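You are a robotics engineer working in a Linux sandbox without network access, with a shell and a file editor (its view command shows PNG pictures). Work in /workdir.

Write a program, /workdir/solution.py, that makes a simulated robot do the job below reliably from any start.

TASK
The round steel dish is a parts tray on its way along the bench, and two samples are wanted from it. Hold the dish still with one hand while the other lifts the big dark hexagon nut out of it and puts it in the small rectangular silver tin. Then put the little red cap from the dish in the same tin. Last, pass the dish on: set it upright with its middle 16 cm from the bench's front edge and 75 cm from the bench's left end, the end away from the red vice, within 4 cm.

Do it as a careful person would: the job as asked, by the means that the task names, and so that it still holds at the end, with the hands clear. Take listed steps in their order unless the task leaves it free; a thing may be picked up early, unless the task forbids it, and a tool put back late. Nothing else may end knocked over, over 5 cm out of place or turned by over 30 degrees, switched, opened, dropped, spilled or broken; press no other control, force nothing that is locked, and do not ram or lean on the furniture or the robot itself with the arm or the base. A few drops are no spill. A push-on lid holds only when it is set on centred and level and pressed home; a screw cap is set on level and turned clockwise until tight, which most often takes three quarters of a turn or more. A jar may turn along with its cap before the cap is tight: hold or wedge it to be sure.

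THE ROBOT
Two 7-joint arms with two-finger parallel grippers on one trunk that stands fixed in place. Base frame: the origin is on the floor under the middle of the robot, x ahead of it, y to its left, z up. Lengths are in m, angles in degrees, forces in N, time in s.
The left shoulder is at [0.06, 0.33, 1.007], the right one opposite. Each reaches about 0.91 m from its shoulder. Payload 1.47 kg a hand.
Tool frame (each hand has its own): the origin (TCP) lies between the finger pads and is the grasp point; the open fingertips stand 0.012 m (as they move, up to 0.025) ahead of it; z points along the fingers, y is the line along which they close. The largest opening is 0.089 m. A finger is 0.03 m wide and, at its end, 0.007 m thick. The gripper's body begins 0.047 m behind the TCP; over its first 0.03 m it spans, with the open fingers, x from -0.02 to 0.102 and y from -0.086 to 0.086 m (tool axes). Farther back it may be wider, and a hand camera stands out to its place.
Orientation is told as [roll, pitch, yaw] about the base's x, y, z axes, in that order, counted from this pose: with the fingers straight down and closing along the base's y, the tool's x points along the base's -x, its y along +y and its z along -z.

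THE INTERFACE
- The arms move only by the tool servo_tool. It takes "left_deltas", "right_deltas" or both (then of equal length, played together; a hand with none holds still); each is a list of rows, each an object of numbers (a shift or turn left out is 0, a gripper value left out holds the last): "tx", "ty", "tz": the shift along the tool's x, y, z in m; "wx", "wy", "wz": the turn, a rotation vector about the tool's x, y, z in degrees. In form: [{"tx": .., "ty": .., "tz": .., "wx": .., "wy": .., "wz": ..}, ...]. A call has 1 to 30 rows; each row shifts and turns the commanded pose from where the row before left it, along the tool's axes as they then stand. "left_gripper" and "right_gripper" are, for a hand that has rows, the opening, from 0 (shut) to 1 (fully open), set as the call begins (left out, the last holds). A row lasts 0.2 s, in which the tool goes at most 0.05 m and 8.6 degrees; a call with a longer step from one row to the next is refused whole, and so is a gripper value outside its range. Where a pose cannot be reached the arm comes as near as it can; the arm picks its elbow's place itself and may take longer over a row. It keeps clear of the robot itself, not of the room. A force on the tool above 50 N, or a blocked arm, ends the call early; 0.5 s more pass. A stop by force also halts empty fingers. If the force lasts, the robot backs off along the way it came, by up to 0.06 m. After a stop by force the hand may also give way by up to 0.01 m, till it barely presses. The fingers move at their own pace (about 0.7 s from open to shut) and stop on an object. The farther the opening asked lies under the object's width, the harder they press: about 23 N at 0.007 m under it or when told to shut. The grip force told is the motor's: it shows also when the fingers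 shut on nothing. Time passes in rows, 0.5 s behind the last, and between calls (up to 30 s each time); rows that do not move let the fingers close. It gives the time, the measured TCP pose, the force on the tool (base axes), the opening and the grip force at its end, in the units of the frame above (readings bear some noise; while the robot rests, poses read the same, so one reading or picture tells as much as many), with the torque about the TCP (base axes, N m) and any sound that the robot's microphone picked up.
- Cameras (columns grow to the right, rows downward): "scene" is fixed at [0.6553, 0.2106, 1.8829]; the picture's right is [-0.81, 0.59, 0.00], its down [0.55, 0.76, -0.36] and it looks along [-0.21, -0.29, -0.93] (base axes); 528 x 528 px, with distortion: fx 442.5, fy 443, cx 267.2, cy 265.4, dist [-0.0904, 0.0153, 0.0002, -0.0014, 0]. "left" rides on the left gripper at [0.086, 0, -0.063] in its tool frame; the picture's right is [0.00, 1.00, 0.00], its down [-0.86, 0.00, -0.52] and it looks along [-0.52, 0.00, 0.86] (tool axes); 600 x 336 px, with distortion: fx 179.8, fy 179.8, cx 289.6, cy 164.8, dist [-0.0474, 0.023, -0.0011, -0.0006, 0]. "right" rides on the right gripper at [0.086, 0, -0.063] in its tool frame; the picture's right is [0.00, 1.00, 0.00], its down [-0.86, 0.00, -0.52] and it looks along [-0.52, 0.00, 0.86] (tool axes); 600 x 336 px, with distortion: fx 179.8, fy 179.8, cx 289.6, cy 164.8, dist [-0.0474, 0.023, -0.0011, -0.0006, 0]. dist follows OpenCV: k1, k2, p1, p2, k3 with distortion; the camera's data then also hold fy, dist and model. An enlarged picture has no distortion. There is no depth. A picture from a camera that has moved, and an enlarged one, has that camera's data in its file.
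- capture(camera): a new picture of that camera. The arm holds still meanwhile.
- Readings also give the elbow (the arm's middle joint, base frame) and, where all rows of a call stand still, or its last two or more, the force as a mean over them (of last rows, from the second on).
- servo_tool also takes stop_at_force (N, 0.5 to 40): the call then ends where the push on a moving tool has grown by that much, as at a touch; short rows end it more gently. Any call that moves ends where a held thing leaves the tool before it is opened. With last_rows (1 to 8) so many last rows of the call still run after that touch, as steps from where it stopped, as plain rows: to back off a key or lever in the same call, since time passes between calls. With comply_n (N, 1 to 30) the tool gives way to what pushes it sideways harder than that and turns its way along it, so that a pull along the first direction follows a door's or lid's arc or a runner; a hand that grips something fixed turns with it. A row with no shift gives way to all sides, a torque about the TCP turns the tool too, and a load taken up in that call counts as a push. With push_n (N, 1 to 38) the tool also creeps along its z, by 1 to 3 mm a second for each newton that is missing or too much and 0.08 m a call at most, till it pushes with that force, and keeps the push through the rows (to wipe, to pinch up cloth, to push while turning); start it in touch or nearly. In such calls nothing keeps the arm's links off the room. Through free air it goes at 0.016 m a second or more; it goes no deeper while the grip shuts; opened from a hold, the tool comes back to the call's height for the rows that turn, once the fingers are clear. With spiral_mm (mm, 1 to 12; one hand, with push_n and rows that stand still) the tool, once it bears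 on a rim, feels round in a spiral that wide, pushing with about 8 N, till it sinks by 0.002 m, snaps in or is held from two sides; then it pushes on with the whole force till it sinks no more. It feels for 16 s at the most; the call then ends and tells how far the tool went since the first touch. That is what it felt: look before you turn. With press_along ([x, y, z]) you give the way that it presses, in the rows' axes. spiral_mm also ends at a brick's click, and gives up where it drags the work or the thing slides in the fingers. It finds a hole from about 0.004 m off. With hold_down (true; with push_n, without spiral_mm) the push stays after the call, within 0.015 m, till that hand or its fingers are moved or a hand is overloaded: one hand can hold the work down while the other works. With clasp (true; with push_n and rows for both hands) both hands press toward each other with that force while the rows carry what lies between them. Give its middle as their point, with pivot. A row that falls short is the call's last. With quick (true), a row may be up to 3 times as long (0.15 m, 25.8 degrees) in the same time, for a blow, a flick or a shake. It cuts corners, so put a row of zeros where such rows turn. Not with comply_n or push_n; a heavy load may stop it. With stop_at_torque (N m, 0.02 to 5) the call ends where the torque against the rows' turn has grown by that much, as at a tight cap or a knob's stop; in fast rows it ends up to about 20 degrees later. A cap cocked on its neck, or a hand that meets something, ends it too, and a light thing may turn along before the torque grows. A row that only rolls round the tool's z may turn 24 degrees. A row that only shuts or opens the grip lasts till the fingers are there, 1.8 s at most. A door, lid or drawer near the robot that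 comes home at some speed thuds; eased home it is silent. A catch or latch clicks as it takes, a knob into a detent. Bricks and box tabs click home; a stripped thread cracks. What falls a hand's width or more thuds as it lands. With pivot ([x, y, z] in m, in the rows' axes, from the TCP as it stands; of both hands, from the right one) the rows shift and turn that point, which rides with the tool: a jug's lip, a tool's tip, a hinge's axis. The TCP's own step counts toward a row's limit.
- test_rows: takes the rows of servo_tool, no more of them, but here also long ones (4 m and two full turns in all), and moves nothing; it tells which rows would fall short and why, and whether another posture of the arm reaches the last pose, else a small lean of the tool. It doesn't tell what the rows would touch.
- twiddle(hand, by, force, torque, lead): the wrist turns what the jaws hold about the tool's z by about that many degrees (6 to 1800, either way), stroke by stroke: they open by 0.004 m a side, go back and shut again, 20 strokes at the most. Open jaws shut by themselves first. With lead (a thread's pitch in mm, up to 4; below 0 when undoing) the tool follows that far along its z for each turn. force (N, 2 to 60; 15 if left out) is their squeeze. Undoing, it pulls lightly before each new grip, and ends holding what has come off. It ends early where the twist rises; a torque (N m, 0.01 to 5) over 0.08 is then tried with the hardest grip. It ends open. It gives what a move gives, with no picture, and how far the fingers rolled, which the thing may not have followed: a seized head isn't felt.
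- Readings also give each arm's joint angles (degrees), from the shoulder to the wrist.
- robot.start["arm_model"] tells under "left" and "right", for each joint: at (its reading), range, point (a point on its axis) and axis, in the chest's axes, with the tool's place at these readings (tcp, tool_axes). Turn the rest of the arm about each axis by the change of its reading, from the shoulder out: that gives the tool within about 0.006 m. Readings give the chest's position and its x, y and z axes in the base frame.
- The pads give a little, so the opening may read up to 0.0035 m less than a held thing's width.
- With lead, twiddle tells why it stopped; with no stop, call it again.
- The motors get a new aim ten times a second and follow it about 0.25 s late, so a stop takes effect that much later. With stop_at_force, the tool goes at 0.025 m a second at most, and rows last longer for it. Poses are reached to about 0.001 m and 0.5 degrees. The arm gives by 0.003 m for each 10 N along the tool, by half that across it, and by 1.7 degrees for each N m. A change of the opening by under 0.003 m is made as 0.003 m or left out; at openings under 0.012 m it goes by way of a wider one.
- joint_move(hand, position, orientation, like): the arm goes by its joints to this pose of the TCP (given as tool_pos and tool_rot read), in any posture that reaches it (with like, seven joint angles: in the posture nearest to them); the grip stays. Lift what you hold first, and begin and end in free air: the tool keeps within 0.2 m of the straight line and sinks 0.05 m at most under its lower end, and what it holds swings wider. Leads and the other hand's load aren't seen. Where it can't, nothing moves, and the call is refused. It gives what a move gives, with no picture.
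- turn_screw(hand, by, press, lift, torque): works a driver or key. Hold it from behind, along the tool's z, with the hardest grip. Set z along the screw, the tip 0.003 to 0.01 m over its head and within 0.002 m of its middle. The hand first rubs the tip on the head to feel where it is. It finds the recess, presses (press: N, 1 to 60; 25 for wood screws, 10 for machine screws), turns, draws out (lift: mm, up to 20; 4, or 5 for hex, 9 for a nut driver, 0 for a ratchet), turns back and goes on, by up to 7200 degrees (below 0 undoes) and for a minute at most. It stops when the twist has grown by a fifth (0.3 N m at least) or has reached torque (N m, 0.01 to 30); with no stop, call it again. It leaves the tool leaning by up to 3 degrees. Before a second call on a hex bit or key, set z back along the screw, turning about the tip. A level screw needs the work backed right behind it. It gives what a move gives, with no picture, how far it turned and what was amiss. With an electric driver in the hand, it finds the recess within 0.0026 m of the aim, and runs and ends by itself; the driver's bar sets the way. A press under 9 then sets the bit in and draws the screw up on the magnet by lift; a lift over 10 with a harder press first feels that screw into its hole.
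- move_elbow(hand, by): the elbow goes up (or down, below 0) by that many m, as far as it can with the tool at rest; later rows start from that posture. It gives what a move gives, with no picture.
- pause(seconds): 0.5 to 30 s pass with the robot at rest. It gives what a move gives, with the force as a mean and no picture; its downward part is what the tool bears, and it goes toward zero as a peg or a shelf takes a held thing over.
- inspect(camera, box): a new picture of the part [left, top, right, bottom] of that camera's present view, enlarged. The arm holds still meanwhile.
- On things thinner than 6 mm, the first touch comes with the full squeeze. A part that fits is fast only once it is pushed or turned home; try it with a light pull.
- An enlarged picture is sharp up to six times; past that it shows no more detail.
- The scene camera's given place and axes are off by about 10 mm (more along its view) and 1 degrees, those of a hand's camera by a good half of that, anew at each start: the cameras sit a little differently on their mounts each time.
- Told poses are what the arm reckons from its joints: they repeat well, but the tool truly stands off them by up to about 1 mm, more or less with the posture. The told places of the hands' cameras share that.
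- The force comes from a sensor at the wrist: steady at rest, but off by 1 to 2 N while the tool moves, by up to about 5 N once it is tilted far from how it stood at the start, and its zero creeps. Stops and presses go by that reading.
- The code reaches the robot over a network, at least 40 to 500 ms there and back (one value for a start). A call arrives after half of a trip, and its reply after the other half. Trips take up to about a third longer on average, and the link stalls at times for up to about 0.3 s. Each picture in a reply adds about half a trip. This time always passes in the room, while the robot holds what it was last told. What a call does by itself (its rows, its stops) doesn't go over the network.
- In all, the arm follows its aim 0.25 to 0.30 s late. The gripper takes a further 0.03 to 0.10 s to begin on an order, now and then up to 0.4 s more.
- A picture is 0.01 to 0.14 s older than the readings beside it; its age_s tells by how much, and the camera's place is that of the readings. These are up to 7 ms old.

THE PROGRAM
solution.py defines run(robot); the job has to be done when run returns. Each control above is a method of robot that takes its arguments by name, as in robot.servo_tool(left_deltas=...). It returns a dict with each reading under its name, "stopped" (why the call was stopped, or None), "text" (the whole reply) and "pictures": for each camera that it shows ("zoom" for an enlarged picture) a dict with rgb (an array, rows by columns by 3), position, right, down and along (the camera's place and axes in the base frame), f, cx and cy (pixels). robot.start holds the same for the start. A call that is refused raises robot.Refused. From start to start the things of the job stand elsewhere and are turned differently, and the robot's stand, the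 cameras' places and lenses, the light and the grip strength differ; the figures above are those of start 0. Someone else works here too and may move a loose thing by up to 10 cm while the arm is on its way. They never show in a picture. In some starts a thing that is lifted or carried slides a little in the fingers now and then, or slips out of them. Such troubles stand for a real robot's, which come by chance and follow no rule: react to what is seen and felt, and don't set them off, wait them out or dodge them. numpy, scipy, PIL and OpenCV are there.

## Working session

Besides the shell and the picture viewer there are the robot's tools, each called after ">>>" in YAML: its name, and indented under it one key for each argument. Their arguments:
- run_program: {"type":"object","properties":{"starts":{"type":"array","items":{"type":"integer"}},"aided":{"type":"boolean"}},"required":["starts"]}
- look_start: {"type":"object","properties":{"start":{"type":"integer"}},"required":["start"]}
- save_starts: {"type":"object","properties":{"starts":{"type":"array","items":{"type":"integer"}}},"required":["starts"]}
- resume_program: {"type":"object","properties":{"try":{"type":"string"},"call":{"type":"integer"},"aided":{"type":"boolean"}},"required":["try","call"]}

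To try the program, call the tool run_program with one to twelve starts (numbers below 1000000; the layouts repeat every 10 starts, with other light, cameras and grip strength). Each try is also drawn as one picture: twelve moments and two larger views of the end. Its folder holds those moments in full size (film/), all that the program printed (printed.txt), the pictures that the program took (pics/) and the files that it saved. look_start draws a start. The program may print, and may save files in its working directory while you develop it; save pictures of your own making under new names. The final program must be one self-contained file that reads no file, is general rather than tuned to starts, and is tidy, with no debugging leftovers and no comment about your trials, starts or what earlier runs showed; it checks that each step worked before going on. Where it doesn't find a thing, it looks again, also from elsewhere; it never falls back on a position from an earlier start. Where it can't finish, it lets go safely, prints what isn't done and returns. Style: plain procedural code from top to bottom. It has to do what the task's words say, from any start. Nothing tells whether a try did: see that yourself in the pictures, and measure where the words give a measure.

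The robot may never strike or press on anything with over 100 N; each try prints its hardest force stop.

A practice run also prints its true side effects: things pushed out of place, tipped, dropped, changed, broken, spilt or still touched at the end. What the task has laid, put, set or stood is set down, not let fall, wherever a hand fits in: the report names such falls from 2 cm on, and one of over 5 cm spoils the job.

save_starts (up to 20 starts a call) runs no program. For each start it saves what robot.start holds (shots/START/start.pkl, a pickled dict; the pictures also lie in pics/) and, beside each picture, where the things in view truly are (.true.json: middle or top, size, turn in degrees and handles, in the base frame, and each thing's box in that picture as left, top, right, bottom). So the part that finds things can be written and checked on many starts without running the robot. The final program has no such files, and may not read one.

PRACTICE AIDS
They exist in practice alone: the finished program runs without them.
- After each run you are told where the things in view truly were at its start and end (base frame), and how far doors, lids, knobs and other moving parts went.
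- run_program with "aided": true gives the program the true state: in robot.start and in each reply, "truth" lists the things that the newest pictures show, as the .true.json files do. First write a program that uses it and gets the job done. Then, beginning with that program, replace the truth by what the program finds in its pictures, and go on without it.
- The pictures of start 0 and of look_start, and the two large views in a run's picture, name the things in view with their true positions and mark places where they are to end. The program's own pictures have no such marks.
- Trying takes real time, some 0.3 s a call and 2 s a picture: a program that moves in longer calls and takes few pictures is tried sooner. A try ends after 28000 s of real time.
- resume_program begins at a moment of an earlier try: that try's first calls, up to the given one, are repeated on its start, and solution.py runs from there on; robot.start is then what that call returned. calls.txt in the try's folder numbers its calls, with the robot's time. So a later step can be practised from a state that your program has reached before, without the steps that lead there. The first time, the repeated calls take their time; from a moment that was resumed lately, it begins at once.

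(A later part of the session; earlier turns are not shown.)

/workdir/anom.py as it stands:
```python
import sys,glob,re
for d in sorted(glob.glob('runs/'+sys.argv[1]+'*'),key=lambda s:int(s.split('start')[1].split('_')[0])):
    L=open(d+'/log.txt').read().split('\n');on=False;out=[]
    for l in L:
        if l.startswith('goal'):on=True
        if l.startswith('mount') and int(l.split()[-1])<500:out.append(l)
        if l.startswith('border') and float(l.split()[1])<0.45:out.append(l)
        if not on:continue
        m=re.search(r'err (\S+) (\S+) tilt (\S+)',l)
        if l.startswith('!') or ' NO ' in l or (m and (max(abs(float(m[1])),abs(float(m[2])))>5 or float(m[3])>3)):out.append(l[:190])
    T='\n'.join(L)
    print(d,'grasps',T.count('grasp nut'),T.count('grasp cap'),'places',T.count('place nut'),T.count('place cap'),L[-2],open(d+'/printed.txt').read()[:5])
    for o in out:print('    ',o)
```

>>> run_program:
  starts: [50,51,52,53,54,55,56,57,58,59,24,64]
  aided: true

```text
start 50: the program ran to its end; ended at 217 s after 109 calls; force stops 0; side effects: none; picture: runs/014_start50/film.png
truly, at the start (base frame, m): steel parts dish middle [0.68, 0.0, 0.951], turned -90.0 degrees; head nut middle [0.688, -0.012, 0.954], turned -90.0 degrees; small rocker cover middle [0.582, -0.343, 0.95], turned 116.0 degrees; dust cap middle [0.655, 0.02, 0.951], turned -90.0 degrees; workbench front edge top [0.645, 0.05, 0.93], turned -90.0 degrees
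truly, at the end (base frame, m): steel parts dish middle [0.683, 0.234, 0.951], turned -89.0 degrees; head nut middle [0.566, -0.353, 0.944], turned -92.0 degrees; small rocker cover middle [0.582, -0.343, 0.95], turned 116.0 degrees; dust cap middle [0.602, -0.332, 0.941], turned -61.0 degrees; workbench front edge top [0.645, 0.05, 0.93], turned -90.0 degrees; spanner drawer middle [0.671, -0.285, 0.8], slid to 0.0 (shut 0.0, open 0.34); wire brush middle [0.821, 0.34, 0.948], turned -87.0 degrees
truly, parts that move: spanner drawer slides from 0 (shut) to 340 (open) mm: 0 at the start, 0 to 0 on the way, 0 at the end
Done: the nut and the cap are in the tin, and the dish is passed on.

start 51: the program ran to its end; ended at 202 s after 95 calls; force stops 0; side effects: none; picture: runs/014_start51/film.png
truly, at the start (base frame, m): steel parts dish middle [0.68, -0.1, 0.951], turned -90.0 degrees; head nut middle [0.688, -0.112, 0.954], turned -90.0 degrees; small rocker cover middle [0.609, -0.501, 0.95], turned 114.0 degrees; dust cap middle [0.655, -0.08, 0.951], turned -90.0 degrees; workbench front edge top [0.645, -0.05, 0.93], turned -90.0 degrees
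truly, at the end (base frame, m): steel parts dish middle [0.682, 0.139, 0.951], turned -90.0 degrees; head nut middle [0.627, -0.491, 0.944], turned -158.0 degrees; small rocker cover middle [0.609, -0.501, 0.95], turned 114.0 degrees; dust cap middle [0.591, -0.508, 0.941], turned -38.0 degrees; workbench front edge top [0.645, -0.05, 0.93], turned -90.0 degrees; spanner drawer middle [0.671, -0.385, 0.8], slid to 0.0 (shut 0.0, open 0.34)
truly, parts that move: spanner drawer slides from 0 (shut) to 340 (open) mm: 0 at the start, 0 to 0 on the way, 0 at the end; gauge plunger slides from 0 (shut) to 10 (open) mm: 2 at the start, 2 to 2 on the way, 2 at the end; lamp switch turns from -12 (shut) to 12 (open) degrees: 12 at the start, 12 to 12 on the way, 12 at the end
Done: the nut and the cap are in the tin, and the dish is passed on.

start 52: the program ran to its end; ended at 166 s after 91 calls; force stops 0; side effects: none; picture: runs/014_start52/film.png
truly, at the start (base frame, m): steel parts dish middle [0.58, -0.1, 0.951], turned -90.0 degrees; head nut middle [0.588, -0.112, 0.954], turned -90.0 degrees; small rocker cover middle [0.51, -0.399, 0.95], turned -94.0 degrees; dust cap middle [0.555, -0.08, 0.951], turned -90.0 degrees; workbench front edge top [0.545, -0.05, 0.93], turned -90.0 degrees
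truly, at the end (base frame, m): steel parts dish middle [0.583, 0.139, 0.951], turned -91.0 degrees; head nut middle [0.531, -0.4, 0.944], turned -178.0 degrees; small rocker cover middle [0.51, -0.399, 0.95], turned -94.0 degrees; dust cap middle [0.493, -0.398, 0.941], turned -60.0 degrees; workbench front edge top [0.545, -0.05, 0.93], turned -90.0 degrees; wire brush middle [0.721, 0.24, 0.948], turned -87.0 degrees; spanner drawer middle [0.571, -0.385, 0.8], slid to 0.0 (shut 0.0, open 0.34); rubber mallet middle [0.745, -0.1, 0.959], turned -86.0 degrees; inlet valve middle [0.775, -0.53, 1.024], turned -90.0 degrees
truly, parts that move: spanner drawer slides from 0 (shut) to 340 (open) mm: 0 at the start, 0 to 0 on the way, 0 at the end; gauge plunger slides from 0 (shut) to 10 (open) mm: 2 at the start, 2 to 2 on the way, 2 at the end; lamp switch turns from -12 (shut) to 12 (open) degrees: 12 at the start, 12 to 12 on the way, 12 at the end
Done: the nut and the cap are in the tin, and the dish is passed on.

start 53: the program ran to its end; ended at 173 s after 91 calls; force stops 0; side effects: none; picture: runs/014_start53/film.png
truly, at the start (base frame, m): steel parts dish middle [0.63, -0.05, 0.951], turned -90.0 degrees; head nut middle [0.638, -0.062, 0.954], turned -90.0 degrees; small rocker cover middle [0.677, -0.388, 0.95], turned -17.0 degrees; dust cap middle [0.605, -0.03, 0.951], turned -90.0 degrees; workbench front edge top [0.595, 0.0, 0.93], turned -90.0 degrees
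truly, at the end (base frame, m): steel parts dish middle [0.633, 0.187, 0.951], turned -91.0 degrees; head nut middle [0.681, -0.376, 0.944], turned -175.0 degrees; small rocker cover middle [0.677, -0.388, 0.95], turned -17.0 degrees; dust cap middle [0.669, -0.41, 0.941], turned 13.0 degrees; workbench front edge top [0.595, 0.0, 0.93], turned -90.0 degrees; spanner drawer middle [0.621, -0.335, 0.8], slid to 0.0 (shut 0.0, open 0.34); wire brush middle [0.771, 0.29, 0.948], turned -87.0 degrees; rubber mallet middle [0.795, -0.05, 0.959], turned -86.0 degrees
truly, parts that move: spanner drawer slides from 0 (shut) to 340 (open) mm: 0 at the start, 0 to 0 on the way, 0 at the end; gauge plunger slides from 0 (shut) to 10 (open) mm: 2 at the start, 2 to 2 on the way, 2 at the end; socket drawer slides from 0 (shut) to 340 (open) mm: 0 at the start, 0 to 0 on the way, 0 at the end
Done: the nut and the cap are in the tin, and the dish is passed on.

start 54: the program ran to its end; ended at 197 s after 97 calls; force stops 0; side effects: none; picture: runs/014_start54/film.png
truly, at the start (base frame, m): steel parts dish middle [0.68, -0.05, 0.951], turned -90.0 degrees; head nut middle [0.688, -0.062, 0.954], turned -90.0 degrees; small rocker cover middle [0.73, -0.514, 0.95], turned 25.0 degrees; dust cap middle [0.655, -0.03, 0.951], turned -90.0 degrees; workbench front edge top [0.645, 0.0, 0.93], turned -90.0 degrees
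truly, at the end (base frame, m): steel parts dish middle [0.683, 0.187, 0.951], turned -87.0 degrees; head nut middle [0.739, -0.534, 0.944], turned 175.0 degrees; small rocker cover middle [0.73, -0.514, 0.95], turned 25.0 degrees; dust cap middle [0.723, -0.499, 0.941], turned -140.0 degrees; workbench front edge top [0.645, 0.0, 0.93], turned -90.0 degrees; spanner drawer middle [0.671, -0.335, 0.8], slid to 0.0 (shut 0.0, open 0.34); wire brush middle [0.821, 0.29, 0.948], turned -87.0 degrees
truly, parts that move: spanner drawer slides from 0 (shut) to 340 (open) mm: 0 at the start, 0 to 0 on the way, 0 at the end; gauge plunger slides from 0 (shut) to 10 (open) mm: 2 at the start, 2 to 2 on the way, 2 at the end
Done: the nut and the cap are in the tin, and the dish is passed on.

start 55: the program ran to its end; ended at 229 s after 102 calls; force stops 0; side effects: none; picture: runs/014_start55/film.png
truly, at the start (base frame, m): steel parts dish middle [0.63, -0.05, 0.951], turned -90.0 degrees; head nut middle [0.638, -0.062, 0.954], turned -90.0 degrees; small rocker cover middle [0.548, -0.381, 0.95], turned 91.0 degrees; dust cap middle [0.605, -0.03, 0.951], turned -90.0 degrees; workbench front edge top [0.595, 0.0, 0.93], turned -90.0 degrees
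truly, at the end (base frame, m): steel parts dish middle [0.631, 0.186, 0.951], turned -92.0 degrees; head nut middle [0.569, -0.384, 0.944], turned 174.0 degrees; small rocker cover middle [0.548, -0.381, 0.95], turned 91.0 degrees; dust cap middle [0.527, -0.383, 0.941], turned -61.0 degrees; workbench front edge top [0.595, 0.0, 0.93], turned -90.0 degrees; spanner drawer middle [0.621, -0.335, 0.8], slid to 0.0 (shut 0.0, open 0.34); wire brush middle [0.771, 0.29, 0.948], turned -87.0 degrees; rubber mallet middle [0.795, -0.05, 0.959], turned -86.0 degrees
truly, parts that move: spanner drawer slides from 0 (shut) to 340 (open) mm: 0 at the start, 0 to 0 on the way, 0 at the end; gauge plunger slides from 0 (shut) to 10 (open) mm: 2 at the start, 2 to 2 on the way, 2 at the end; socket drawer slides from 0 (shut) to 340 (open) mm: 0 at the start, 0 to 0 on the way, 0 at the end
Done: the nut and the cap are in the tin, and the dish is passed on.

start 56: the program ran to its end; ended at 181 s after 91 calls; force stops 0; side effects: none; picture: runs/014_start56/film.png
truly, at the start (base frame, m): steel parts dish middle [0.58, 0.0, 0.951], turned -90.0 degrees; head nut middle [0.588, -0.012, 0.954], turned -90.0 degrees; small rocker cover middle [0.642, -0.324, 0.95], turned 0.0 degrees; dust cap middle [0.555, 0.02, 0.951], turned -90.0 degrees; workbench front edge top [0.545, 0.05, 0.93], turned -90.0 degrees
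truly, at the end (base frame, m): steel parts dish middle [0.584, 0.24, 0.951], turned -90.0 degrees; head nut middle [0.643, -0.302, 0.944], turned -100.0 degrees; small rocker cover middle [0.642, -0.324, 0.95], turned 0.0 degrees; dust cap middle [0.64, -0.347, 0.941], turned -150.0 degrees; workbench front edge top [0.545, 0.05, 0.93], turned -90.0 degrees; wire brush middle [0.721, 0.34, 0.948], turned -87.0 degrees; inlet valve middle [0.775, -0.43, 1.024], turned -90.0 degrees; rubber mallet middle [0.745, 0.0, 0.959], turned -86.0 degrees; exhaust valve middle [0.775, -0.52, 1.024], turned -90.0 degrees
truly, parts that move: spanner drawer slides from 0 (shut) to 340 (open) mm: 0 at the start, 0 to 0 on the way, 0 at the end; gauge plunger slides from 0 (shut) to 10 (open) mm: 2 at the start, 2 to 2 on the way, 2 at the end
Done: the nut and the cap are in the tin, and the dish is passed on.

start 57: the program ran to its end; ended at 182 s after 91 calls; force stops 0; side effects: none; picture: runs/014_start57/film.png
truly, at the start (base frame, m): steel parts dish middle [0.68, -0.05, 0.951], turned -90.0 degrees; head nut middle [0.688, -0.062, 0.954], turned -90.0 degrees; small rocker cover middle [0.619, -0.413, 0.95], turned -160.0 degrees; dust cap middle [0.655, -0.03, 0.951], turned -90.0 degrees; workbench front edge top [0.645, 0.0, 0.93], turned -90.0 degrees
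truly, at the end (base frame, m): steel parts dish middle [0.681, 0.189, 0.951], turned -89.0 degrees; head nut middle [0.626, -0.433, 0.944], turned 171.0 degrees; small rocker cover middle [0.619, -0.413, 0.95], turned -160.0 degrees; dust cap middle [0.611, -0.396, 0.941], turned 37.0 degrees; workbench front edge top [0.645, 0.0, 0.93], turned -90.0 degrees; spanner drawer middle [0.671, -0.335, 0.8], slid to 0.0 (shut 0.0, open 0.34); wire brush middle [0.821, 0.29, 0.948], turned -87.0 degrees
truly, parts that move: spanner drawer slides from 0 (shut) to 340 (open) mm: 0 at the start, 0 to 0 on the way, 0 at the end; gauge plunger slides from 0 (shut) to 10 (open) mm: 2 at the start, 2 to 2 on the way, 2 at the end
Done: the nut and the cap are in the tin, and the dish is passed on.

start 58: the program ran to its end; ended at 184 s after 91 calls; force stops 0; side effects: none; picture: runs/014_start58/film.png
truly, at the start (base frame, m): steel parts dish middle [0.58, -0.05, 0.951], turned -90.0 degrees; head nut middle [0.588, -0.062, 0.954], turned -90.0 degrees; small rocker cover middle [0.589, -0.459, 0.95], turned 153.0 degrees; dust cap middle [0.555, -0.03, 0.951], turned -90.0 degrees; workbench front edge top [0.545, 0.0, 0.93], turned -90.0 degrees
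truly, at the end (base frame, m): steel parts dish middle [0.583, 0.189, 0.951], turned -92.0 degrees; head nut middle [0.6, -0.442, 0.944], turned -124.0 degrees; small rocker cover middle [0.589, -0.459, 0.95], turned 153.0 degrees; dust cap middle [0.58, -0.477, 0.941], turned 5.0 degrees; workbench front edge top [0.545, 0.0, 0.93], turned -90.0 degrees; wire brush middle [0.721, 0.29, 0.948], turned -87.0 degrees; rubber mallet middle [0.745, -0.05, 0.959], turned -86.0 degrees; inlet valve middle [0.775, -0.48, 1.024], turned -90.0 degrees
truly, parts that move: spanner drawer slides from 0 (shut) to 340 (open) mm: 0 at the start, 0 to 0 on the way, 0 at the end; gauge plunger slides from 0 (shut) to 10 (open) mm: 2 at the start, 2 to 2 on the way, 2 at the end
Done: the nut and the cap are in the tin, and the dish is passed on.

start 59: the program ran to its end; ended at 168 s after 92 calls; force stops 0; side effects: none; picture: runs/014_start59/film.png
truly, at the start (base frame, m): steel parts dish middle [0.68, -0.05, 0.951], turned -90.0 degrees; head nut middle [0.688, -0.062, 0.954], turned -90.0 degrees; small rocker cover middle [0.657, -0.336, 0.95], turned 153.0 degrees; dust cap middle [0.655, -0.03, 0.951], turned -90.0 degrees; workbench front edge top [0.645, 0.0, 0.93], turned -90.0 degrees
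truly, at the end (base frame, m): steel parts dish middle [0.682, 0.188, 0.951], turned -90.0 degrees; head nut middle [0.668, -0.317, 0.944], turned -60.0 degrees; small rocker cover middle [0.657, -0.336, 0.95], turned 153.0 degrees; dust cap middle [0.647, -0.349, 0.941], turned -16.0 degrees; workbench front edge top [0.645, 0.0, 0.93], turned -90.0 degrees; spanner drawer middle [0.672, -0.335, 0.8], slid to 0.0 (shut 0.0, open 0.34); wire brush middle [0.821, 0.29, 0.948], turned -87.0 degrees
truly, parts that move: spanner drawer slides from 0 (shut) to 340 (open) mm: 0 at the start, 0 to 0 on the way, 0 at the end; gauge plunger slides from 0 (shut) to 10 (open) mm: 2 at the start, 2 to 2 on the way, 2 at the end
Done: the nut and the cap are in the tin, and the dish is passed on.

start 24: the program ran to its end; ended at 209 s after 105 calls; force stops 0; side effects: none; picture: runs/014_start24/film.png
truly, at the start (base frame, m): steel parts dish middle [0.68, -0.05, 0.951], turned -90.0 degrees; head nut middle [0.688, -0.062, 0.954], turned -90.0 degrees; small rocker cover middle [0.73, -0.514, 0.95], turned 25.0 degrees; dust cap middle [0.655, -0.03, 0.951], turned -90.0 degrees; workbench front edge top [0.645, 0.0, 0.93], turned -90.0 degrees
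truly, at the end (base frame, m): steel parts dish middle [0.683, 0.189, 0.951], turned -90.0 degrees; head nut middle [0.739, -0.531, 0.944], turned 175.0 degrees; small rocker cover middle [0.73, -0.514, 0.95], turned 25.0 degrees; dust cap middle [0.722, -0.493, 0.941], turned -57.0 degrees; workbench front edge top [0.645, 0.0, 0.93], turned -90.0 degrees; spanner drawer middle [0.672, -0.335, 0.8], slid to 0.0 (shut 0.0, open 0.34); wire brush middle [0.821, 0.29, 0.948], turned -87.0 degrees
truly, parts that move: spanner drawer slides from 0 (shut) to 340 (open) mm: 0 at the start, 0 to 0 on the way, 0 at the end; gauge plunger slides from 0 (shut) to 10 (open) mm: 2 at the start, 2 to 2 on the way, 2 at the end; socket drawer slides from 0 (shut) to 340 (open) mm: 0 at the start, 0 to 0 on the way, 0 at the end
Done: the nut and the cap are in the tin, and the dish is passed on.

start 64: the program ran to its end; ended at 191 s after 108 calls; force stops 0; side effects: none; picture: runs/014_start64/film.png
truly, at the start (base frame, m): steel parts dish middle [0.68, -0.05, 0.951], turned -90.0 degrees; head nut middle [0.688, -0.062, 0.954], turned -90.0 degrees; small rocker cover middle [0.73, -0.514, 0.95], turned 25.0 degrees; dust cap middle [0.655, -0.03, 0.951], turned -90.0 degrees; workbench front edge top [0.645, 0.0, 0.93], turned -90.0 degrees
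truly, at the end (base frame, m): steel parts dish middle [0.683, 0.185, 0.951], turned -88.0 degrees; head nut middle [0.735, -0.525, 0.944], turned -106.0 degrees; small rocker cover middle [0.73, -0.514, 0.95], turned 25.0 degrees; dust cap middle [0.721, -0.49, 0.941], turned 116.0 degrees; workbench front edge top [0.645, 0.0, 0.93], turned -90.0 degrees; spanner drawer middle [0.672, -0.335, 0.8], slid to 0.0 (shut 0.0, open 0.34); wire brush middle [0.821, 0.29, 0.948], turned -87.0 degrees
truly, parts that move: spanner drawer slides from 0 (shut) to 340 (open) mm: 0 at the start, 0 to 0 on the way, 0 at the end; gauge plunger slides from 0 (shut) to 10 (open) mm: 2 at the start, 2 to 2 on the way, 2 at the end
Done: the nut and the cap are in the tin, and the dish is passed on.
```

```bash
cd /workdir && python3 anom.py 014 | cut -c1-175; python3 - <<'E'
import glob,re,numpy as np
for d in sorted(glob.glob('runs/014*')):
    for h in('left','right'):
        J=np.array([[float(x) for x in re.search(r' J (.*?) \|',l)[1].split()] for l in open(d+'/log.txt') if 'glide '+h in l])
        print(d[-7:],h,J.min(0),J.max(0))
E
```

```text
runs/014_start24 grasps 1 2 places 1 2 cpu 21.223778681 pics 32 Done:
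     ! glide right 0.737 -0.527 0.964 -65 20 0 e 3.1 w 0.03 F 0.5 -0.4 1.3 stopped in row 11 (right hand): the force on the tool changed by as much as t 101.0 J 147 -46 -141 6
     ! glide right 0.722 -0.493 1.010 -65 15 0 e 172.1 w 0.0 F -0.1 -0.5 0.1 stopped in row 13 (right hand): the held thing left the tool; the commanded t 137.8 J 145 -38 -120
       see cap #25 0.682 -0.331 0.929 0.0 15 bench 1.00 ok err 0 2 tilt 88
       see cap #26 0.683 -0.331 0.929 0.0 15 bench 1.00 ok err 1 2 tilt 88
     ! glide right 0.720 -0.490 0.963 -65 15 0 e 4.9 w 0.0136 F 0.4 -0.2 0.5 stopped in row 11 (right hand): the force on the tool changed by as much as t 165.3 J 142 -46 -132
       see cap #28 0.722 -0.492 0.933 0.0 15 tin 1.00 ok err -0 1 tilt 87
runs/014_start50 grasps 1 2 places 1 2 cpu 21.244258248 pics 34 Done:
     border 0.41 (array([0.524, 0.   , 0.936]), 0.0)
     ! glide right 0.561 -0.354 0.963 29 20 0 e 2.4 w 0.03 F 0.0 0.0 0.4 stopped in row 11 (right hand): the force on the tool changed by as much as t 100.2 J 38 -6 -43 128 11
     ! glide right 0.590 -0.017 1.076 31 25 0 e 36.6 w 0.0 F 0.1 0.0 0.5 stopped in row 3 (right hand): the held thing left the tool; the commanded  t 136.2 J 42 18 -16 86 13 
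       see cap #25 0.674 0.040 0.943 0.0 15 dish 1.00 ok err 0 0 tilt 180
       see cap #26 0.674 0.039 0.943 0.0 15 dish 1.00 ok err 0 -1 tilt 180
       see cap #28 0.602 -0.332 0.933 0.0 15 tin 0.99 ok err 0 -0 tilt 180
       see dish #30 0.606 -0.049 0.929 0.0 1 bench 0.51 NO err 1 -1 tilt 0
runs/014_start51 grasps 1 1 places 1 1 cpu 20.343825675999998 pics 30 Done:
runs/014_start52 grasps 1 1 places 1 1 cpu 20.789315235 pics 30 Done:
     ! glide right 0.490 -0.398 0.960 1 5 0 e 0.9 w 0.0149 F 0.3 0.4 0.2 stopped in row 11 (right hand): the force on the tool changed by as much as t 129.9 J 90 34 -110 127 3
runs/014_start53 grasps 1 1 places 1 1 cpu 19.80214971 pics 30 Done:
       see dish #13 0.630 -0.056 0.930 0.0 1 bench 0.66 ok err -0 -6 tilt 0
runs/014_start54 grasps 1 1 places 1 1 cpu 19.930320100000003 pics 32 Done:
runs/014_start55 grasps 2 1 places 1 1 cpu 22.40673422 pics 34 Done:
     ! glide right 0.563 -0.383 0.963 -6 15 0 e 2.4 w 0.03 F -0.6 0.3 0.8 stopped in row 11 (right hand): the force on the tool changed by as much as t 122.9 J 48 -4 -53 125 -
     ! glide right 0.527 -0.383 0.960 4 5 0 e 4.4 w 0.0148 F 0.0 0.3 0.8 stopped in row 11 (right hand): the force on the tool changed by as much as t 170.1 J 27 -4 -33 122 -1
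runs/014_start56 grasps 1 1 places 1 1 cpu 20.620150689 pics 30 Done:
     ! glide right 0.553 0.022 0.969 -30 5 0 e 1.4 w 0.0283 F 0.3 -0.3 0.4 stopped in row 8 (right hand): the force on the tool changed by as much as  t 125.1 J 86 57 -85 80 5
runs/014_start57 grasps 1 1 places 1 1 cpu 20.110625955 pics 30 Done:
runs/014_start58 grasps 1 1 places 1 1 cpu 20.130595079 pics 30 Done:
runs/014_start59 grasps 1 1 places 1 1 cpu 20.197828107 pics 30 Done:
runs/014_start64 grasps 1 3 places 1 2 cpu 22.737058991 pics 33 Done:
     border 0.43 (array([0.524, 0.   , 0.932]), 0.0)
     ! glide right 0.719 -0.493 1.011 -66 15 0 e 145.4 w 0.0 F 0.4 0.0 0.3 stopped in row 14 (right hand): the held thing left the tool; the commanded t 127.2 J 136 -40 -112 8
start24 left [ -12.  -40.  -23.   21.  -41.    5. -114.] [ 39.  50.  19. 156.  34. 117. 110.]
start24 right [   5.  -53. -145.   22.  -54.    4. -101.] [175.  49.  -0. 157.  28. 116. 107.]
start50 left [ -16.  -45.  -48.   23.  -38.    7. -113.] [ 75.  49.  24. 155.  50. 117. 108.]
start50 right [  -3.  -54. -123.   22.  -30.    5.  -98.] [160.  46.   4. 156.  42. 116. 105.]
start51 left [ -17.  -40.  -24.   19.  -40.    4. -116.] [ 40.  51.  25. 157.  29. 117. 113.]
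start51 right [ -47.  -43.  -22.   22.  -25.    2. -112.] [ 21.  50.  29. 158.  21. 114. 112.]
start52 left [  -7.  -62. -142.   69.  -17.   19. -115.] [116.  68.  19. 173.  80. 108. 127.]
start52 right [  15.  -65. -142.   78.  -30.   22.  -95.] [114.  61.  -8. 172.  54. 100. 122.]
start53 left [ -20.  -42.  -38.   57.  -44.   10. -126.] [ 52.  30.  25. 164.  31. 104. 126.]
start53 right [   8.  -45. -142.   59.  -27.    8. -105.] [131.  59.  -3. 166.  53. 102. 120.]
start54 left [ -15.  -42.  -35.   21.  -40.    6. -114.] [ 52.  51.  22. 155.  41. 118. 109.]
start54 right [   5.  -54. -144.   20.  -53.    5. -100.] [175.  48.  -1. 157.  30. 117. 106.]
start55 left [  -1.  -44. -108.   56.  -46.    8.  -99.] [134.  35.   1. 165.  28. 104. 120.]
start55 right [   5.  -44. -107.   56.  -28.    9.  -96.] [134.  32.   0. 165.  32. 104. 120.]
start56 left [ -9. -61. -93.  74. -47.  19. -93.] [116.  28.   7. 172.  29.  99. 123.]
start56 right [  12.  -60. -143.   71.  -26.   18. -106.] [117.  58.  -3. 172.  54.  99. 123.]
start57 left [ -12.  -42.  -36.   21.  -38.    5. -112.] [ 55.  51.  20. 155.  43. 118. 104.]
start57 right [   3.  -52. -130.   23.  -24.    5. -141.] [160.  54.   2. 156.  46. 115. 106.]
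start58 left [ -22.  -62. -103.   68.  -44.   21.  -99.] [118.  30.  15. 171.  23. 100. 125.]
start58 right [   8.  -64. -142.   74.  -25.   22. -106.] [115.  64.   2. 171.  56. 100. 124.]
start59 left [   9.  -53. -150.   18.  -25.    1. -101.] [171.  52.  -5. 158.  36. 116. 109.]
start59 right [  10.  -55. -124.   21.  -31.    1. -104.] [161.  51.  -6. 158.  46. 116. 111.]
start64 left [ -17.  -42.  -32.   19.  -39.    5. -114.] [ 54.  51.  25. 155.  40. 117. 109.]
start64 right [   6.  -54. -130.   21.  -56.    4.  -99.] [175.  50.  -2. 157.  30. 116. 105.]
```

```bash
cd /workdir && grep -E 'glide right|grasp|place' runs/014_start54/log.txt | sed -E 's/ w .* J / J /; s/\|.*//' ; echo;  grep -E 'glide left' runs/014_start59/log.txt | sed -E 's/ w .* J / J /; s/\|.*//'
```

```text
  glide right 0.540 -0.240 1.170 0 31 0 e 0.6 J 24 -20 -8 115 -13 55 20 
  glide right 0.540 -0.340 1.170 0 31 0 e 0.7 J 23 -24 -19 118 -11 54 7 
! glide right 0.672 -0.260 1.099 -110 15 0 e 15.1 J 16 48 -12 25 -7 114 106 
  glide right 0.623 -0.299 1.104 -20 8 0 e 0.9 J 5 11 -1 83 -3 78 25 
  glide right 0.517 -0.334 1.038 10 50 0 e 0.7 J 19 -32 -21 157 1 5 -16 
! glide right 0.672 -0.360 1.099 110 15 0 e 6.9 J 161 -54 -125 20 -29 117 -100 
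  glide right 0.653 -0.490 1.076 -15 25 0 e 0.7 J 115 -13 -125 98 -15 50 10 
  glide right 0.611 -0.083 1.076 24 25 0 e 1.2 J 141 -13 -111 101 -18 49 12 
  glide right 0.610 -0.081 1.076 24 25 0 e 0.5 J 141 -13 -111 101 -18 50 12 
  glide right 0.570 -0.221 1.077 24 25 0 e 0.6 J 128 18 -125 117 30 53 -34 
grasp nut 30 20 0 cost 0.40 gap 0.017 left 0.0061 [-0.3, 0.1, 0.2]
  glide right 0.684 -0.066 1.029 30 20 0 e 0.5 J 164 -36 -125 79 -32 60 9 
  glide right 0.684 -0.066 1.023 30 20 0 e 0.6 J 164 -36 -125 80 -32 59 10 
  glide right 0.684 -0.065 1.008 30 20 0 e 0.8 J 163 -36 -125 82 -33 57 10 
  glide right 0.684 -0.065 0.973 30 20 0 e 0.6 J 164 -37 -128 85 -34 53 11 
place nut -65 20 0 cost 0.51
  glide right 0.684 -0.065 1.012 30 20 0 e 0.7 J 164 -36 -126 80 -33 58 10 
  glide right 0.736 -0.528 1.012 -65 20 0 e 0.5 J 150 -44 -144 56 -43 78 67 
  glide right 0.736 -0.528 0.964 -65 20 0 e 0.8 J 148 -45 -143 63 -44 72 71 
  glide right 0.737 -0.528 1.014 -65 20 -0 e 1.1 J 150 -45 -142 55 -44 79 67 
  glide right 0.736 -0.527 1.029 -65 20 -0 e 0.9 J 150 -45 -142 52 -44 81 66 
  glide right 0.667 -0.513 1.076 -17 25 0 e 0.5 J 113 -20 -121 93 -24 53 15 
grasp cap -15 15 0 cost 0.13 gap 0.262 left 0.0279 [-0.3, 0.7, -0.7]
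  glide right 0.652 -0.028 1.029 -15 15 0 e 3.3 J 175 -43 -118 67 -50 82 65 
  glide right 0.652 -0.028 1.021 -15 15 0 e 1.0 J 175 -44 -118 68 -51 82 66 
  glide right 0.652 -0.028 1.006 -15 15 0 e 0.5 J 174 -44 -119 70 -52 80 67 
  glide right 0.652 -0.028 0.971 -15 15 0 e 0.8 J 172 -45 -119 75 -53 76 69 
place cap -65 15 0 cost 0.19
  glide right 0.651 -0.028 1.010 -15 15 -0 e 0.3 J 174 -44 -118 70 -52 81 67 
  glide right 0.722 -0.494 1.010 -65 15 0 e 1.4 J 144 -46 -128 59 -49 84 72 
  glide right 0.722 -0.494 0.962 -65 15 0 e 0.8 J 142 -47 -130 66 -49 78 75 
  glide right 0.722 -0.494 1.013 -65 15 0 e 0.6 J 144 -46 -129 57 -48 85 71 
  glide right 0.721 -0.493 1.029 -65 15 0 e 0.7 J 146 -47 -129 53 -48 88 70 
  glide right 0.650 -0.480 1.076 -14 25 0 e 0.8 J 97 -26 -97 98 -36 56 22 
  glide right 0.420 -0.300 1.129 -0 20 0 e 1.4 J 55 -47 -30 128 -32 78 33 

  glide left 0.540 0.240 1.170 -0 31 0 e 0.7 J 22 -20 -8 116 -12 55 19 
  glide left 0.540 0.340 1.170 -0 31 0 e 0.8 J 20 -23 -17 117 -10 54 6 
! glide left 0.675 0.259 1.087 110 15 0 e 11.2 J 14 52 -7 18 -10 116 109 
  glide left 0.626 0.298 1.092 20 8 0 e 0.9 J 9 12 -5 84 -2 77 24 
  glide left 0.519 0.333 1.026 -10 50 0 e 1.3 J 22 -30 -25 158 -2 1 -13 
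! glide left 0.675 0.360 1.087 -110 15 0 e 5.4 J 158 -53 -128 27 -25 113 -101 
  glide left 0.564 0.680 1.129 70 45 0 e 0.4 J 52 26 -92 105 0 38 39 
  glide left 0.420 0.300 1.129 0 20 0 e 1.6 J 139 46 -150 129 27 75 -19 
  glide left 0.708 0.037 1.029 -20 15 20 e 0.5 J 171 -48 -126 59 -22 69 14 
  glide left 0.708 0.037 1.024 -20 15 20 e 0.3 J 170 -48 -126 60 -22 68 14 
  glide left 0.702 0.021 0.977 -20 15 20 e 0.8 J 169 -48 -127 69 -22 59 15 
  glide left 0.707 0.037 1.024 -20 15 20 e 0.3 J 170 -48 -126 61 -21 67 14 
  glide left 0.420 0.300 1.129 0 20 0 e 1.0 J 134 48 -149 128 30 77 -22 
  glide left 0.615 -0.010 1.076 -32 25 0 e 0.5 J 83 29 -67 87 36 58 -20 
  glide left 0.593 -0.067 1.029 -80 0 -20 e 1.0 J 78 40 -57 74 21 67 -53 
  glide left 0.593 -0.067 1.021 -80 0 -20 e 0.4 J 79 40 -57 75 21 66 -53 
  glide left 0.610 -0.064 0.974 -80 0 -20 e 0.5 J 77 44 -56 78 24 60 -54 
  glide left 0.610 -0.063 0.985 -80 0 -20 e 0.6 J 77 43 -56 76 23 62 -54 
  glide left 0.610 0.176 0.985 -80 0 -20 e 0.5 J 86 20 -73 112 14 44 -72 
  glide left 0.610 0.175 0.973 -80 0 -20 e 0.5 J 85 20 -72 113 15 42 -73 
  glide left 0.594 0.172 1.020 -80 0 -20 e 0.7 J 98 15 -84 112 8 48 -68 
  glide left 0.594 0.172 1.029 -80 0 -20 e 0.3 J 99 14 -85 110 7 50 -67 
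  glide left 0.608 0.204 1.076 -13 25 0 e 0.6 J 104 22 -101 110 31 52 -21 
  glide left 0.420 0.300 1.129 0 20 0 e 0.8 J 129 51 -147 128 34 79 -25 
```

```bash
cd /workdir && sed -n '/grasp cap/,$p' runs/014_start50/log.txt | sed -E 's/ J .*//' | cut -c1-170; sed -n '/grasp nut/,/place nut/p' runs/014_start55/log.txt | sed -E 's/ J .*//' | cut -c1-170;  sed -n '/left the tool/,/place cap/p' runs/014_start64/log.txt | sed -E 's/ J .*//' | cut -c1-170
```

```text
grasp cap 60 15 0 cost 0.20 gap 0.281 left 0.0281 [-0.1, -0.2, -0.6]
  glide right 0.653 0.018 1.029 60 15 0 e 1.7 w 0.0377 F -0.1 0.5 0.4  t 120.8
  glide right 0.653 0.018 1.021 60 15 0 e 0.4 w 0.0377 F 0.1 0.0 0.2  t 122.0
  see cap #24 0.655 0.019 0.943 0.0 15 dish 1.00 ok err -0 1 tilt 0
  glide right 0.653 0.016 1.006 60 15 0 e 0.7 w 0.0296 F 0.0 -0.1 0.3  t 125.7
  glide right 0.653 0.016 0.971 60 15 0 e 1.2 w 0.0292 F 0.3 -0.3 1.2  t 128.4
place cap 29 15 0 cost 0.13
  glide right 0.652 0.016 1.010 60 15 0 e 1.8 w 0.0148 F 0.0 -0.1 0.2  t 133.5
  glide right 0.652 0.016 1.029 60 15 0 e 1.3 w 0.0148 F 0.0 -0.2 0.4  t 134.7
! glide right 0.590 -0.017 1.076 31 25 0 e 36.6 w 0.0 F 0.1 0.0 0.5 stopped in row 3 (right hand): the held thing left the tool; the commanded  t 136.2
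  see dish #25 0.680 -0.001 0.929 0.0 1 bench 0.82 ok err -1 0 tilt 0
  see cap #25 0.674 0.040 0.943 0.0 15 dish 1.00 ok err 0 0 tilt 180
grasp cap 90 35 0 cost 1.02 gap 0.278 left 0.0281 [-0.1, -0.1, -0.2]
  glide right 0.674 0.032 1.029 90 35 0 e 0.5 w 0.0 F 0.1 -0.1 0.4  t 139.8
  glide right 0.674 0.032 1.022 90 35 0 e 0.9 w 0.0 F 0.2 -0.1 0.3  t 141.1
  see cap #26 0.674 0.039 0.943 0.0 15 dish 1.00 ok err 0 -1 tilt 180
  glide right 0.674 0.031 1.007 90 35 0 e 0.5 w 0.0289 F 0.2 -0.3 0.6  t 144.7
  glide right 0.674 0.031 0.972 90 35 0 e 0.6 w 0.0289 F 0.7 0.0 2.1  t 147.1
place cap 29 35 0 cost 0.29
  glide right 0.674 0.031 1.011 90 35 0 e 1.6 w 0.0148 F 0.2 -0.1 0.4  t 152.2
  glide right 0.595 -0.336 1.011 29 35 0 e 1.5 w 0.0148 F 0.1 0.1 0.6  t 156.4
  see tin #27 0.580 -0.343 0.929 24.0 180 bench 0.71 ok err -2 0 tilt 0
  glide right 0.595 -0.336 0.963 29 35 0 e 0.4 w 0.0148 F 0.1 0.1 0.6  t 160.6
  glide right 0.594 -0.337 1.013 28 35 0 e 0.7 w 0.0218 F 0.1 0.1 0.4  t 164.4
  glide right 0.595 -0.336 1.029 28 35 0 e 1.1 w 0.0218 F 0.1 0.2 0.5  t 165.7
  glide right 0.531 -0.329 1.076 0 25 0 e 0.6 w 0.0218 F -0.2 0.1 0.6  t 167.7
  see tin #28 0.581 -0.344 0.929 27.0 180 bench 0.89 ok err -1 -1 tilt 0
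  see cap #28 0.602 -0.332 0.933 0.0 15 tin 0.99 ok err 0 -0 tilt 180
  glide right 0.420 -0.300 1.129 -0 20 0 e 1.2 w 0.0218 F 0.1 -0.7 0.6  t 170.6
  glide left 0.613 0.035 1.076 -28 25 0 e 0.5 w 0.0281 F -0.2 -0.4 -0.1  t 173.6
  see dish #29 0.681 -0.001 0.929 0.0 1 bench 0.87 ok err -0 0 tilt 0
  glide left 0.665 0.088 1.029 10 0 20 e 0.4 w 0.0281 F 0.0 -0.6 0.5  t 177.3
  glide left 0.665 0.088 1.021 10 0 20 e 0.8 w 0.0281 F 0.0 -0.7 0.4  t 178.5
  see dish #30 0.606 -0.049 0.929 0.0 1 bench 0.51 NO err 1 -1 tilt 0
  glide left 0.614 0.035 1.076 -28 25 0 e 1.0 w 0.0281 F 0.0 -0.4 0.0  t 182.2
  see dish #31 0.597 -0.051 0.929 0.0 1 bench 0.71 ok err -1 1 tilt 0
  glide right 0.380 -0.440 1.129 -0 20 -0 e 1.0 w 0.0218 F -0.1 0.1 0.3  t 184.6
  glide left 0.512 -0.082 1.029 -70 0 -20 e 0.8 w 0.0281 F 0.1 -0.2 -0.1  t 187.8
  glide left 0.512 -0.082 1.021 -70 0 -20 e 0.9 w 0.0281 F -0.1 0.0 0.0  t 189.1
  see dish #32 0.599 -0.052 0.929 0.0 1 bench 0.85 ok err 1 -0 tilt 0
  glide left 0.528 -0.076 0.974 -70 0 -20 e 1.0 w 0.0281 F 0.0 -0.1 0.2  t 192.5
  glide left 0.529 -0.076 0.987 -70 0 -20 e 1.6 w 0.0056 F 0.0 -0.1 -3.1  t 196.1
  glide left 0.614 0.210 0.987 -70 0 -20 e 1.4 w 0.0056 F -0.2 -0.1 -3.0  t 201.1
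  glide left 0.614 0.210 0.973 -70 0 -20 e 1.5 w 0.0056 F -0.4 -0.1 -1.1  t 203.1
  glide left 0.598 0.204 1.021 -70 0 -20 e 0.5 w 0.0281 F 0.0 -0.1 0.0  t 207.4
  glide left 0.598 0.204 1.029 -70 0 -20 e 0.8 w 0.0281 F -0.1 -0.1 -0.4  t 208.6
  glide left 0.608 0.247 1.076 -9 25 0 e 0.4 w 0.0281 F -0.1 -0.3 0.0  t 212.4
  see dish #33 0.683 0.233 0.929 0.0 1 bench 0.86 ok err 0 -1 tilt 0
  glide right 0.420 -0.300 1.129 -0 20 0 e 0.9 w 0.0218 F -0.2 0.1 0.4  t 214.8
  glide left 0.420 0.300 1.129 0 20 0 e 0.6 w 0.0281 F 0.1 -0.2 0.0  t 217.0
cpu 21.244258248 pics 34
grasp nut 90 15 0 cost 0.18 gap 0.021 left 0.0061 [1.5, 1.2, -0.5]
  glide right 0.638 -0.067 1.029 90 15 0 e 0.8 w 0.0279 F -0.3 -0.2 -0.1  t 89.3
  glide right 0.638 -0.067 1.023 90 15 0 e 0.9 w 0.0279 F 0.1 0.0 0.1  t 90.7
  see nut #20 0.636 -0.067 0.943 57.0 60 dish 0.77 ok err -0 -2 tilt 0
grasp nut 87 15 0 cost 0.16 gap 0.022 left 0.0061 [0.3, 1.1, -0.7]
  glide right 0.635 -0.070 1.029 87 15 0 e 0.5 w 0.0441 F 0.0 0.0 0.2  t 97.1
  glide right 0.635 -0.070 1.023 87 15 0 e 0.6 w 0.0441 F 0.2 0.3 0.1  t 98.6
  see nut #22 0.635 -0.067 0.943 57.0 60 dish 0.83 ok err -1 -2 tilt 1
  glide right 0.635 -0.070 1.008 87 15 0 e 0.7 w 0.0441 F 0.2 0.3 0.1  t 104.7
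  glide right 0.635 -0.070 0.973 87 15 0 e 1.2 w 0.0441 F 0.0 0.1 0.3  t 107.3
place nut -6 15 0 cost 0.52
! glide right 0.719 -0.493 1.011 -66 15 0 e 145.4 w 0.0 F 0.4 0.0 0.3 stopped in row 14 (right hand): the held thing left the tool; the commanded t 127.2
  glide right 0.699 -0.350 1.031 -36 15 0 e 1.0 w 0.0 F 0.2 0.0 0.4  t 129.3
  glide right 0.628 -0.351 1.078 -2 25 -0 e 0.9 w 0.0 F 0.5 -0.1 0.3  t 131.3
  see tin #26 0.731 -0.512 0.931 114.0 180 bench 0.85 ok err 1 2 tilt 0
  see cap #26 0.656 -0.351 0.931 0.0 15 bench 1.00 ok err 2 -1 tilt 0
grasp cap -0 15 0 cost 0.10 gap 0.567 left 0.0281 [0.3, 0.8, 0.0]
  glide right 0.652 -0.351 1.031 -0 15 0 e 0.1 w 0.0 F 0.4 -0.1 0.5  t 133.6
  glide right 0.652 -0.351 1.009 -0 15 0 e 0.9 w 0.0 F 0.5 -0.2 0.6  t 134.6
  see cap #27 0.656 -0.352 0.931 0.0 15 bench 1.00 ok err 2 -2 tilt 0
  glide right 0.652 -0.352 0.994 -0 15 0 e 0.3 w 0.0287 F 0.4 0.0 0.3  t 137.6
  glide right 0.652 -0.352 0.959 -0 15 0 e 0.7 w 0.0287 F 0.6 -0.1 0.4  t 139.8
place cap -65 15 0 cost 0.81
```

```bash
cd /workdir && sed -n '/grasp nut/,$p' runs/014_start64/log.txt | sed -E 's/ J .*//' | cut -c1-150 | head -62; sed -n '55,75p' runs/014_start50/calls.txt
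```

```text
grasp nut 30 20 0 cost 0.40 gap 0.017 left 0.0059 [-1.6, 0.6, -0.2]
  glide right 0.686 -0.067 1.031 30 20 0 e 0.9 w 0.0281 F 0.5 0.0 0.3  t 66.8
  glide right 0.686 -0.067 1.025 30 20 0 e 1.2 w 0.0281 F 0.3 -0.3 0.2  t 67.8
  see nut #20 0.693 -0.065 0.945 0.0 60 dish 0.72 ok err 1 -1 tilt 1
  glide right 0.689 -0.067 1.010 30 20 0 e 0.6 w 0.0439 F 0.2 -0.2 0.2  t 72.2
  glide right 0.689 -0.067 0.975 30 20 0 e 0.9 w 0.0439 F 0.2 -0.2 0.2  t 74.4
place nut 14 20 0 cost 0.60
  glide right 0.689 -0.067 1.012 30 20 -0 e 0.7 w 0.03 F 0.4 -0.5 -0.7  t 80.0
  glide right 0.731 -0.527 1.012 14 20 0 e 1.0 w 0.03 F 0.3 -0.3 -0.6  t 84.6
  see tin #21 0.732 -0.515 0.931 117.0 180 bench 0.90 ok err 2 -1 tilt 0
  glide right 0.731 -0.527 0.964 14 20 0 e 1.1 w 0.03 F 0.4 0.0 -0.5  t 88.1
  glide right 0.730 -0.527 1.014 14 20 0 e 0.8 w 0.0376 F 0.5 0.0 0.0  t 91.5
  glide right 0.731 -0.527 1.031 14 20 0 e 0.2 w 0.0376 F 0.4 0.0 0.2  t 92.6
  glide right 0.666 -0.504 1.078 -16 25 0 e 0.4 w 0.0376 F 0.6 -0.3 0.0  t 94.4
  see tin #22 0.730 -0.517 0.931 114.0 180 bench 0.87 ok err 0 -3 tilt 0
  see nut #23 0.736 -0.527 0.935 42.0 60 tin 0.80 ok err 1 -2 tilt 0
  glide left 0.709 0.035 1.024 -20 15 20 e 0.4 w 0.0281 F 0.0 0.3 0.1  t 99.8
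  glide left 0.420 0.300 1.131 0 20 0 e 0.6 w 0.0281 F 0.2 0.1 -0.3  t 102.8
grasp cap -15 15 0 cost 0.18 gap 0.262 left 0.0281 [0.2, 0.1, -0.3]
  glide right 0.653 -0.028 1.031 -15 15 0 e 2.8 w 0.0376 F 0.5 -0.3 0.3  t 106.8
  glide right 0.653 -0.028 1.023 -15 15 0 e 1.1 w 0.0376 F 0.5 -0.1 0.1  t 107.8
  see cap #24 0.659 -0.033 0.945 0.0 15 dish 1.00 ok err 2 0 tilt 0
grasp cap 30 15 0 cost 0.10 gap 0.304 left 0.0281 [0.2, 0.7, 0.0]
  glide right 0.652 -0.029 1.031 -15 15 -0 e 1.0 w 0.0297 F 0.5 0.0 0.1  t 111.3
  glide right 0.656 -0.035 1.031 30 15 0 e 0.2 w 0.0297 F 0.4 -0.2 0.1  t 113.3
  glide right 0.656 -0.035 1.023 30 15 0 e 1.0 w 0.0297 F 0.5 -0.1 0.2  t 114.3
  see cap #25 0.658 -0.033 0.945 0.0 15 dish 1.00 ok err 1 0 tilt 0
  glide right 0.655 -0.035 1.008 30 15 0 e 1.0 w 0.0297 F 0.3 0.0 0.2  t 117.1
  glide right 0.655 -0.035 0.973 30 15 0 e 0.5 w 0.0297 F 0.5 -0.3 0.3  t 119.3
place cap -66 15 0 cost 0.87
  glide right 0.655 -0.035 1.011 30 15 0 e 0.8 w 0.0149 F 0.5 0.0 0.2  t 123.9
! glide right 0.719 -0.493 1.011 -66 15 0 e 145.4 w 0.0 F 0.4 0.0 0.3 stopped in row 14 (right hand): the held thing left the tool; the commanded t 12
  glide right 0.699 -0.350 1.031 -36 15 0 e 1.0 w 0.0 F 0.2 0.0 0.4  t 129.3
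  glide right 0.628 -0.351 1.078 -2 25 -0 e 0.9 w 0.0 F 0.5 -0.1 0.3  t 131.3
  see tin #26 0.731 -0.512 0.931 114.0 180 bench 0.85 ok err 1 2 tilt 0
  see cap #26 0.656 -0.351 0.931 0.0 15 bench 1.00 ok err 2 -1 tilt 0
grasp cap -0 15 0 cost 0.10 gap 0.567 left 0.0281 [0.3, 0.8, 0.0]
  glide right 0.652 -0.351 1.031 -0 15 0 e 0.1 w 0.0 F 0.4 -0.1 0.5  t 133.6
  glide right 0.652 -0.351 1.009 -0 15 0 e 0.9 w 0.0 F 0.5 -0.2 0.6  t 134.6
  see cap #27 0.656 -0.352 0.931 0.0 15 bench 1.00 ok err 2 -2 tilt 0
  glide right 0.652 -0.352 0.994 -0 15 0 e 0.3 w 0.0287 F 0.4 0.0 0.3  t 137.6
  glide right 0.652 -0.352 0.959 -0 15 0 e 0.7 w 0.0287 F 0.6 -0.1 0.4  t 139.8
place cap -65 15 0 cost 0.81
  glide right 0.652 -0.351 1.011 0 15 0 e 0.1 w 0.0149 F 0.5 0.1 0.1  t 144.7
  glide right 0.721 -0.488 1.011 -65 15 0 e 0.9 w 0.0149 F 0.6 -0.4 0.1  t 147.3
  see tin #28 0.732 -0.515 0.931 114.0 180 bench 0.91 ok err 2 -1 tilt 0
  glide right 0.721 -0.488 0.963 -65 15 0 e 0.4 w 0.0149 F 0.6 -0.2 0.5  t 150.8
  glide right 0.720 -0.488 1.013 -65 15 0 e 0.1 w 0.0221 F 0.5 0.1 0.4  t 154.2
  glide right 0.720 -0.488 1.031 -65 15 0 e 0.5 w 0.0221 F 0.6 0.2 0.0  t 155.2
  glide right 0.649 -0.475 1.078 -14 25 0 e 0.7 w 0.0221 F 0.3 0.2 0.0  t 157.7
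  see tin #29 0.729 -0.517 0.931 114.0 180 bench 0.85 ok err -1 -3 tilt 0
  see cap #29 0.722 -0.491 0.935 0.0 15 tin 1.00 ok err 1 -1 tilt 0
  glide right 0.420 -0.300 1.131 -0 20 0 e 0.4 w 0.0221 F 0.6 -0.2 0.0  t 160.8
  glide left 0.617 -0.012 1.078 -32 25 0 e 1.3 w 0.0281 F 0.0 1.1 -0.3  t 163.6
  see dish #30 0.681 -0.052 0.931 0.0 1 bench 0.86 ok err -1 -0 tilt 0
  glide left 0.592 -0.068 1.031 -80 0 -20 e 1.8 w 0.0281 F 0.0 0.7 0.0  t 167.1
  glide left 0.592 -0.068 1.022 -80 0 -20 e 0.8 w 0.0281 F 0.0 0.5 0.0  t 168.1
  see dish #31 0.682 -0.052 0.931 0.0 1 bench 0.77 ok err -0 -0 tilt 0
  glide left 0.609 -0.065 0.975 -80 0 -20 e 0.7 w 0.0281 F -0.1 0.6 -0.2  t 171.0
  glide left 0.610 -0.065 0.987 -80 -0 -20 e 0.9 w 0.0056 F 0.0 0.6 -3.1  t 174.4
  glide left 0.611 0.171 0.987 -80 -0 -20 e 0.5 w 0.0056 F -0.3 0.8 -2.9  t 178.4
  glide left 0.610 0.171 0.975 -80 -0 -20 e 0.6 w 0.0056 F -1.1 1.3 -1.1  t 180.2
55 108.5 s inspect
56 111.8 s servo_tool
57 113.8 s servo_tool
58 116.8 s servo_tool
59 120.8 s servo_tool
60 122.0 s servo_tool
61 123.8 s servo_tool
62 124.0 s capture
63 125.7 s servo_tool
64 128.4 s servo_tool
65 130.4 s servo_tool
66 133.5 s servo_tool
67 134.7 s servo_tool
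68 136.2 s servo_tool
69 136.5 s capture
70 139.8 s servo_tool
71 141.1 s servo_tool
72 142.9 s servo_tool
73 143.1 s capture
74 144.7 s servo_tool
75 147.1 s servo_tool
```

```bash
cd /workdir && cat > solution.py <<'E'
def run(robot):
    r=robot.start
    print(r['time'],r['right_width'],r['right_gripper_force'],r['stopped'])
    for i in range(10):
        r=robot.servo_tool(right_deltas=[{'tz':-0.004}])
        print(r['time'],r['right_tool_pos'],r['right_width'],r['right_gripper_force'],r['stopped'])
    for i in range(6):
        r=robot.pause(seconds=0.5)
        print(r['time'],r['right_tool_pos'],r['right_width'],r['right_gripper_force'],r['stopped'])
E
```

```text
(no output)
```

>>> resume_program:
  try: "014_start50"
  call: 66
  aided: true

```text
start 50: the program ran to its end; ended at 152 s after 16 calls; force stops 0; side effects: none; picture: runs/015_start50/film.png
truly, at the start (base frame, m): steel parts dish middle [0.68, 0.0, 0.951], turned -90.0 degrees; head nut middle [0.688, -0.012, 0.954], turned -90.0 degrees; small rocker cover middle [0.582, -0.343, 0.95], turned 116.0 degrees; dust cap middle [0.655, 0.02, 0.951], turned -90.0 degrees; workbench front edge top [0.645, 0.05, 0.93], turned -90.0 degrees
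truly, at the end (base frame, m): steel parts dish middle [0.681, -0.001, 0.951], turned -89.0 degrees; head nut middle [0.566, -0.353, 0.944], turned -92.0 degrees; small rocker cover middle [0.582, -0.343, 0.95], turned 116.0 degrees; dust cap middle [0.683, 0.037, 0.951], turned -13.0 degrees; workbench front edge top [0.645, 0.05, 0.93], turned -90.0 degrees; rubber mallet middle [0.845, 0.0, 0.959], turned -86.0 degrees; paint brush middle [0.96, -0.04, 0.937], turned -90.0 degrees; oil pot middle [0.93, 0.19, 0.96], turned -90.0 degrees; wire brush middle [0.821, 0.34, 0.948], turned -87.0 degrees; spanner drawer middle [0.671, -0.285, 0.8], slid to 0.0 (shut 0.0, open 0.34)
truly, parts that move: spanner drawer slides from 0 (shut) to 340 (open) mm: 0 at the start, 0 to 0 on the way, 0 at the end; lamp switch turns from -12 (shut) to 12 (open) degrees: 12 at the start, 12 to 12 on the way, 12 at the end; socket drawer slides from 0 (shut) to 340 (open) mm: 0 at the start, 0 to 0 on the way, 0 at the end
133.5 0.0148 2.4 None
134.4 [0.6524, 0.0145, 1.0125] 0.0148 28.3 None
135.4 [0.6511, 0.0143, 1.0158] 0.0148 27.7 None
136.5 [0.651, 0.0128, 1.02] 0.0148 28.2 None
137.5 [0.6503, 0.0122, 1.024] 0.0148 28.2 None
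138.6 [0.6499, 0.0113, 1.0282] 0.0148 28.0 None
139.8 [0.6489, 0.0107, 1.0316] 0.0 20.4 stopped in row 1 (right hand): the held thing left the tool; the commanded pose is now the measured one
140.9 [0.6481, 0.0097, 1.0357] 0.0 19.8 None
141.9 [0.6476, 0.009, 1.0392] 0.0 20.4 None
142.9 [0.6467, 0.0081, 1.043] 0.0 20.1 None
143.9 [0.6469, 0.0068, 1.047] 0.0 19.4 None
145.2 [0.6468, 0.0069, 1.047] 0.0 20.0 None
146.5 [0.6468, 0.0069, 1.047] 0.0 20.4 None
147.8 [0.6468, 0.0069, 1.047] 0.0 20.3 None
149.1 [0.6468, 0.0069, 1.047] 0.0 20.1 None
150.4 [0.6468, 0.0069, 1.047] 0.0 19.9 None
151.8 [0.6468, 0.0069, 1.047] 0.0 20.0 None
```

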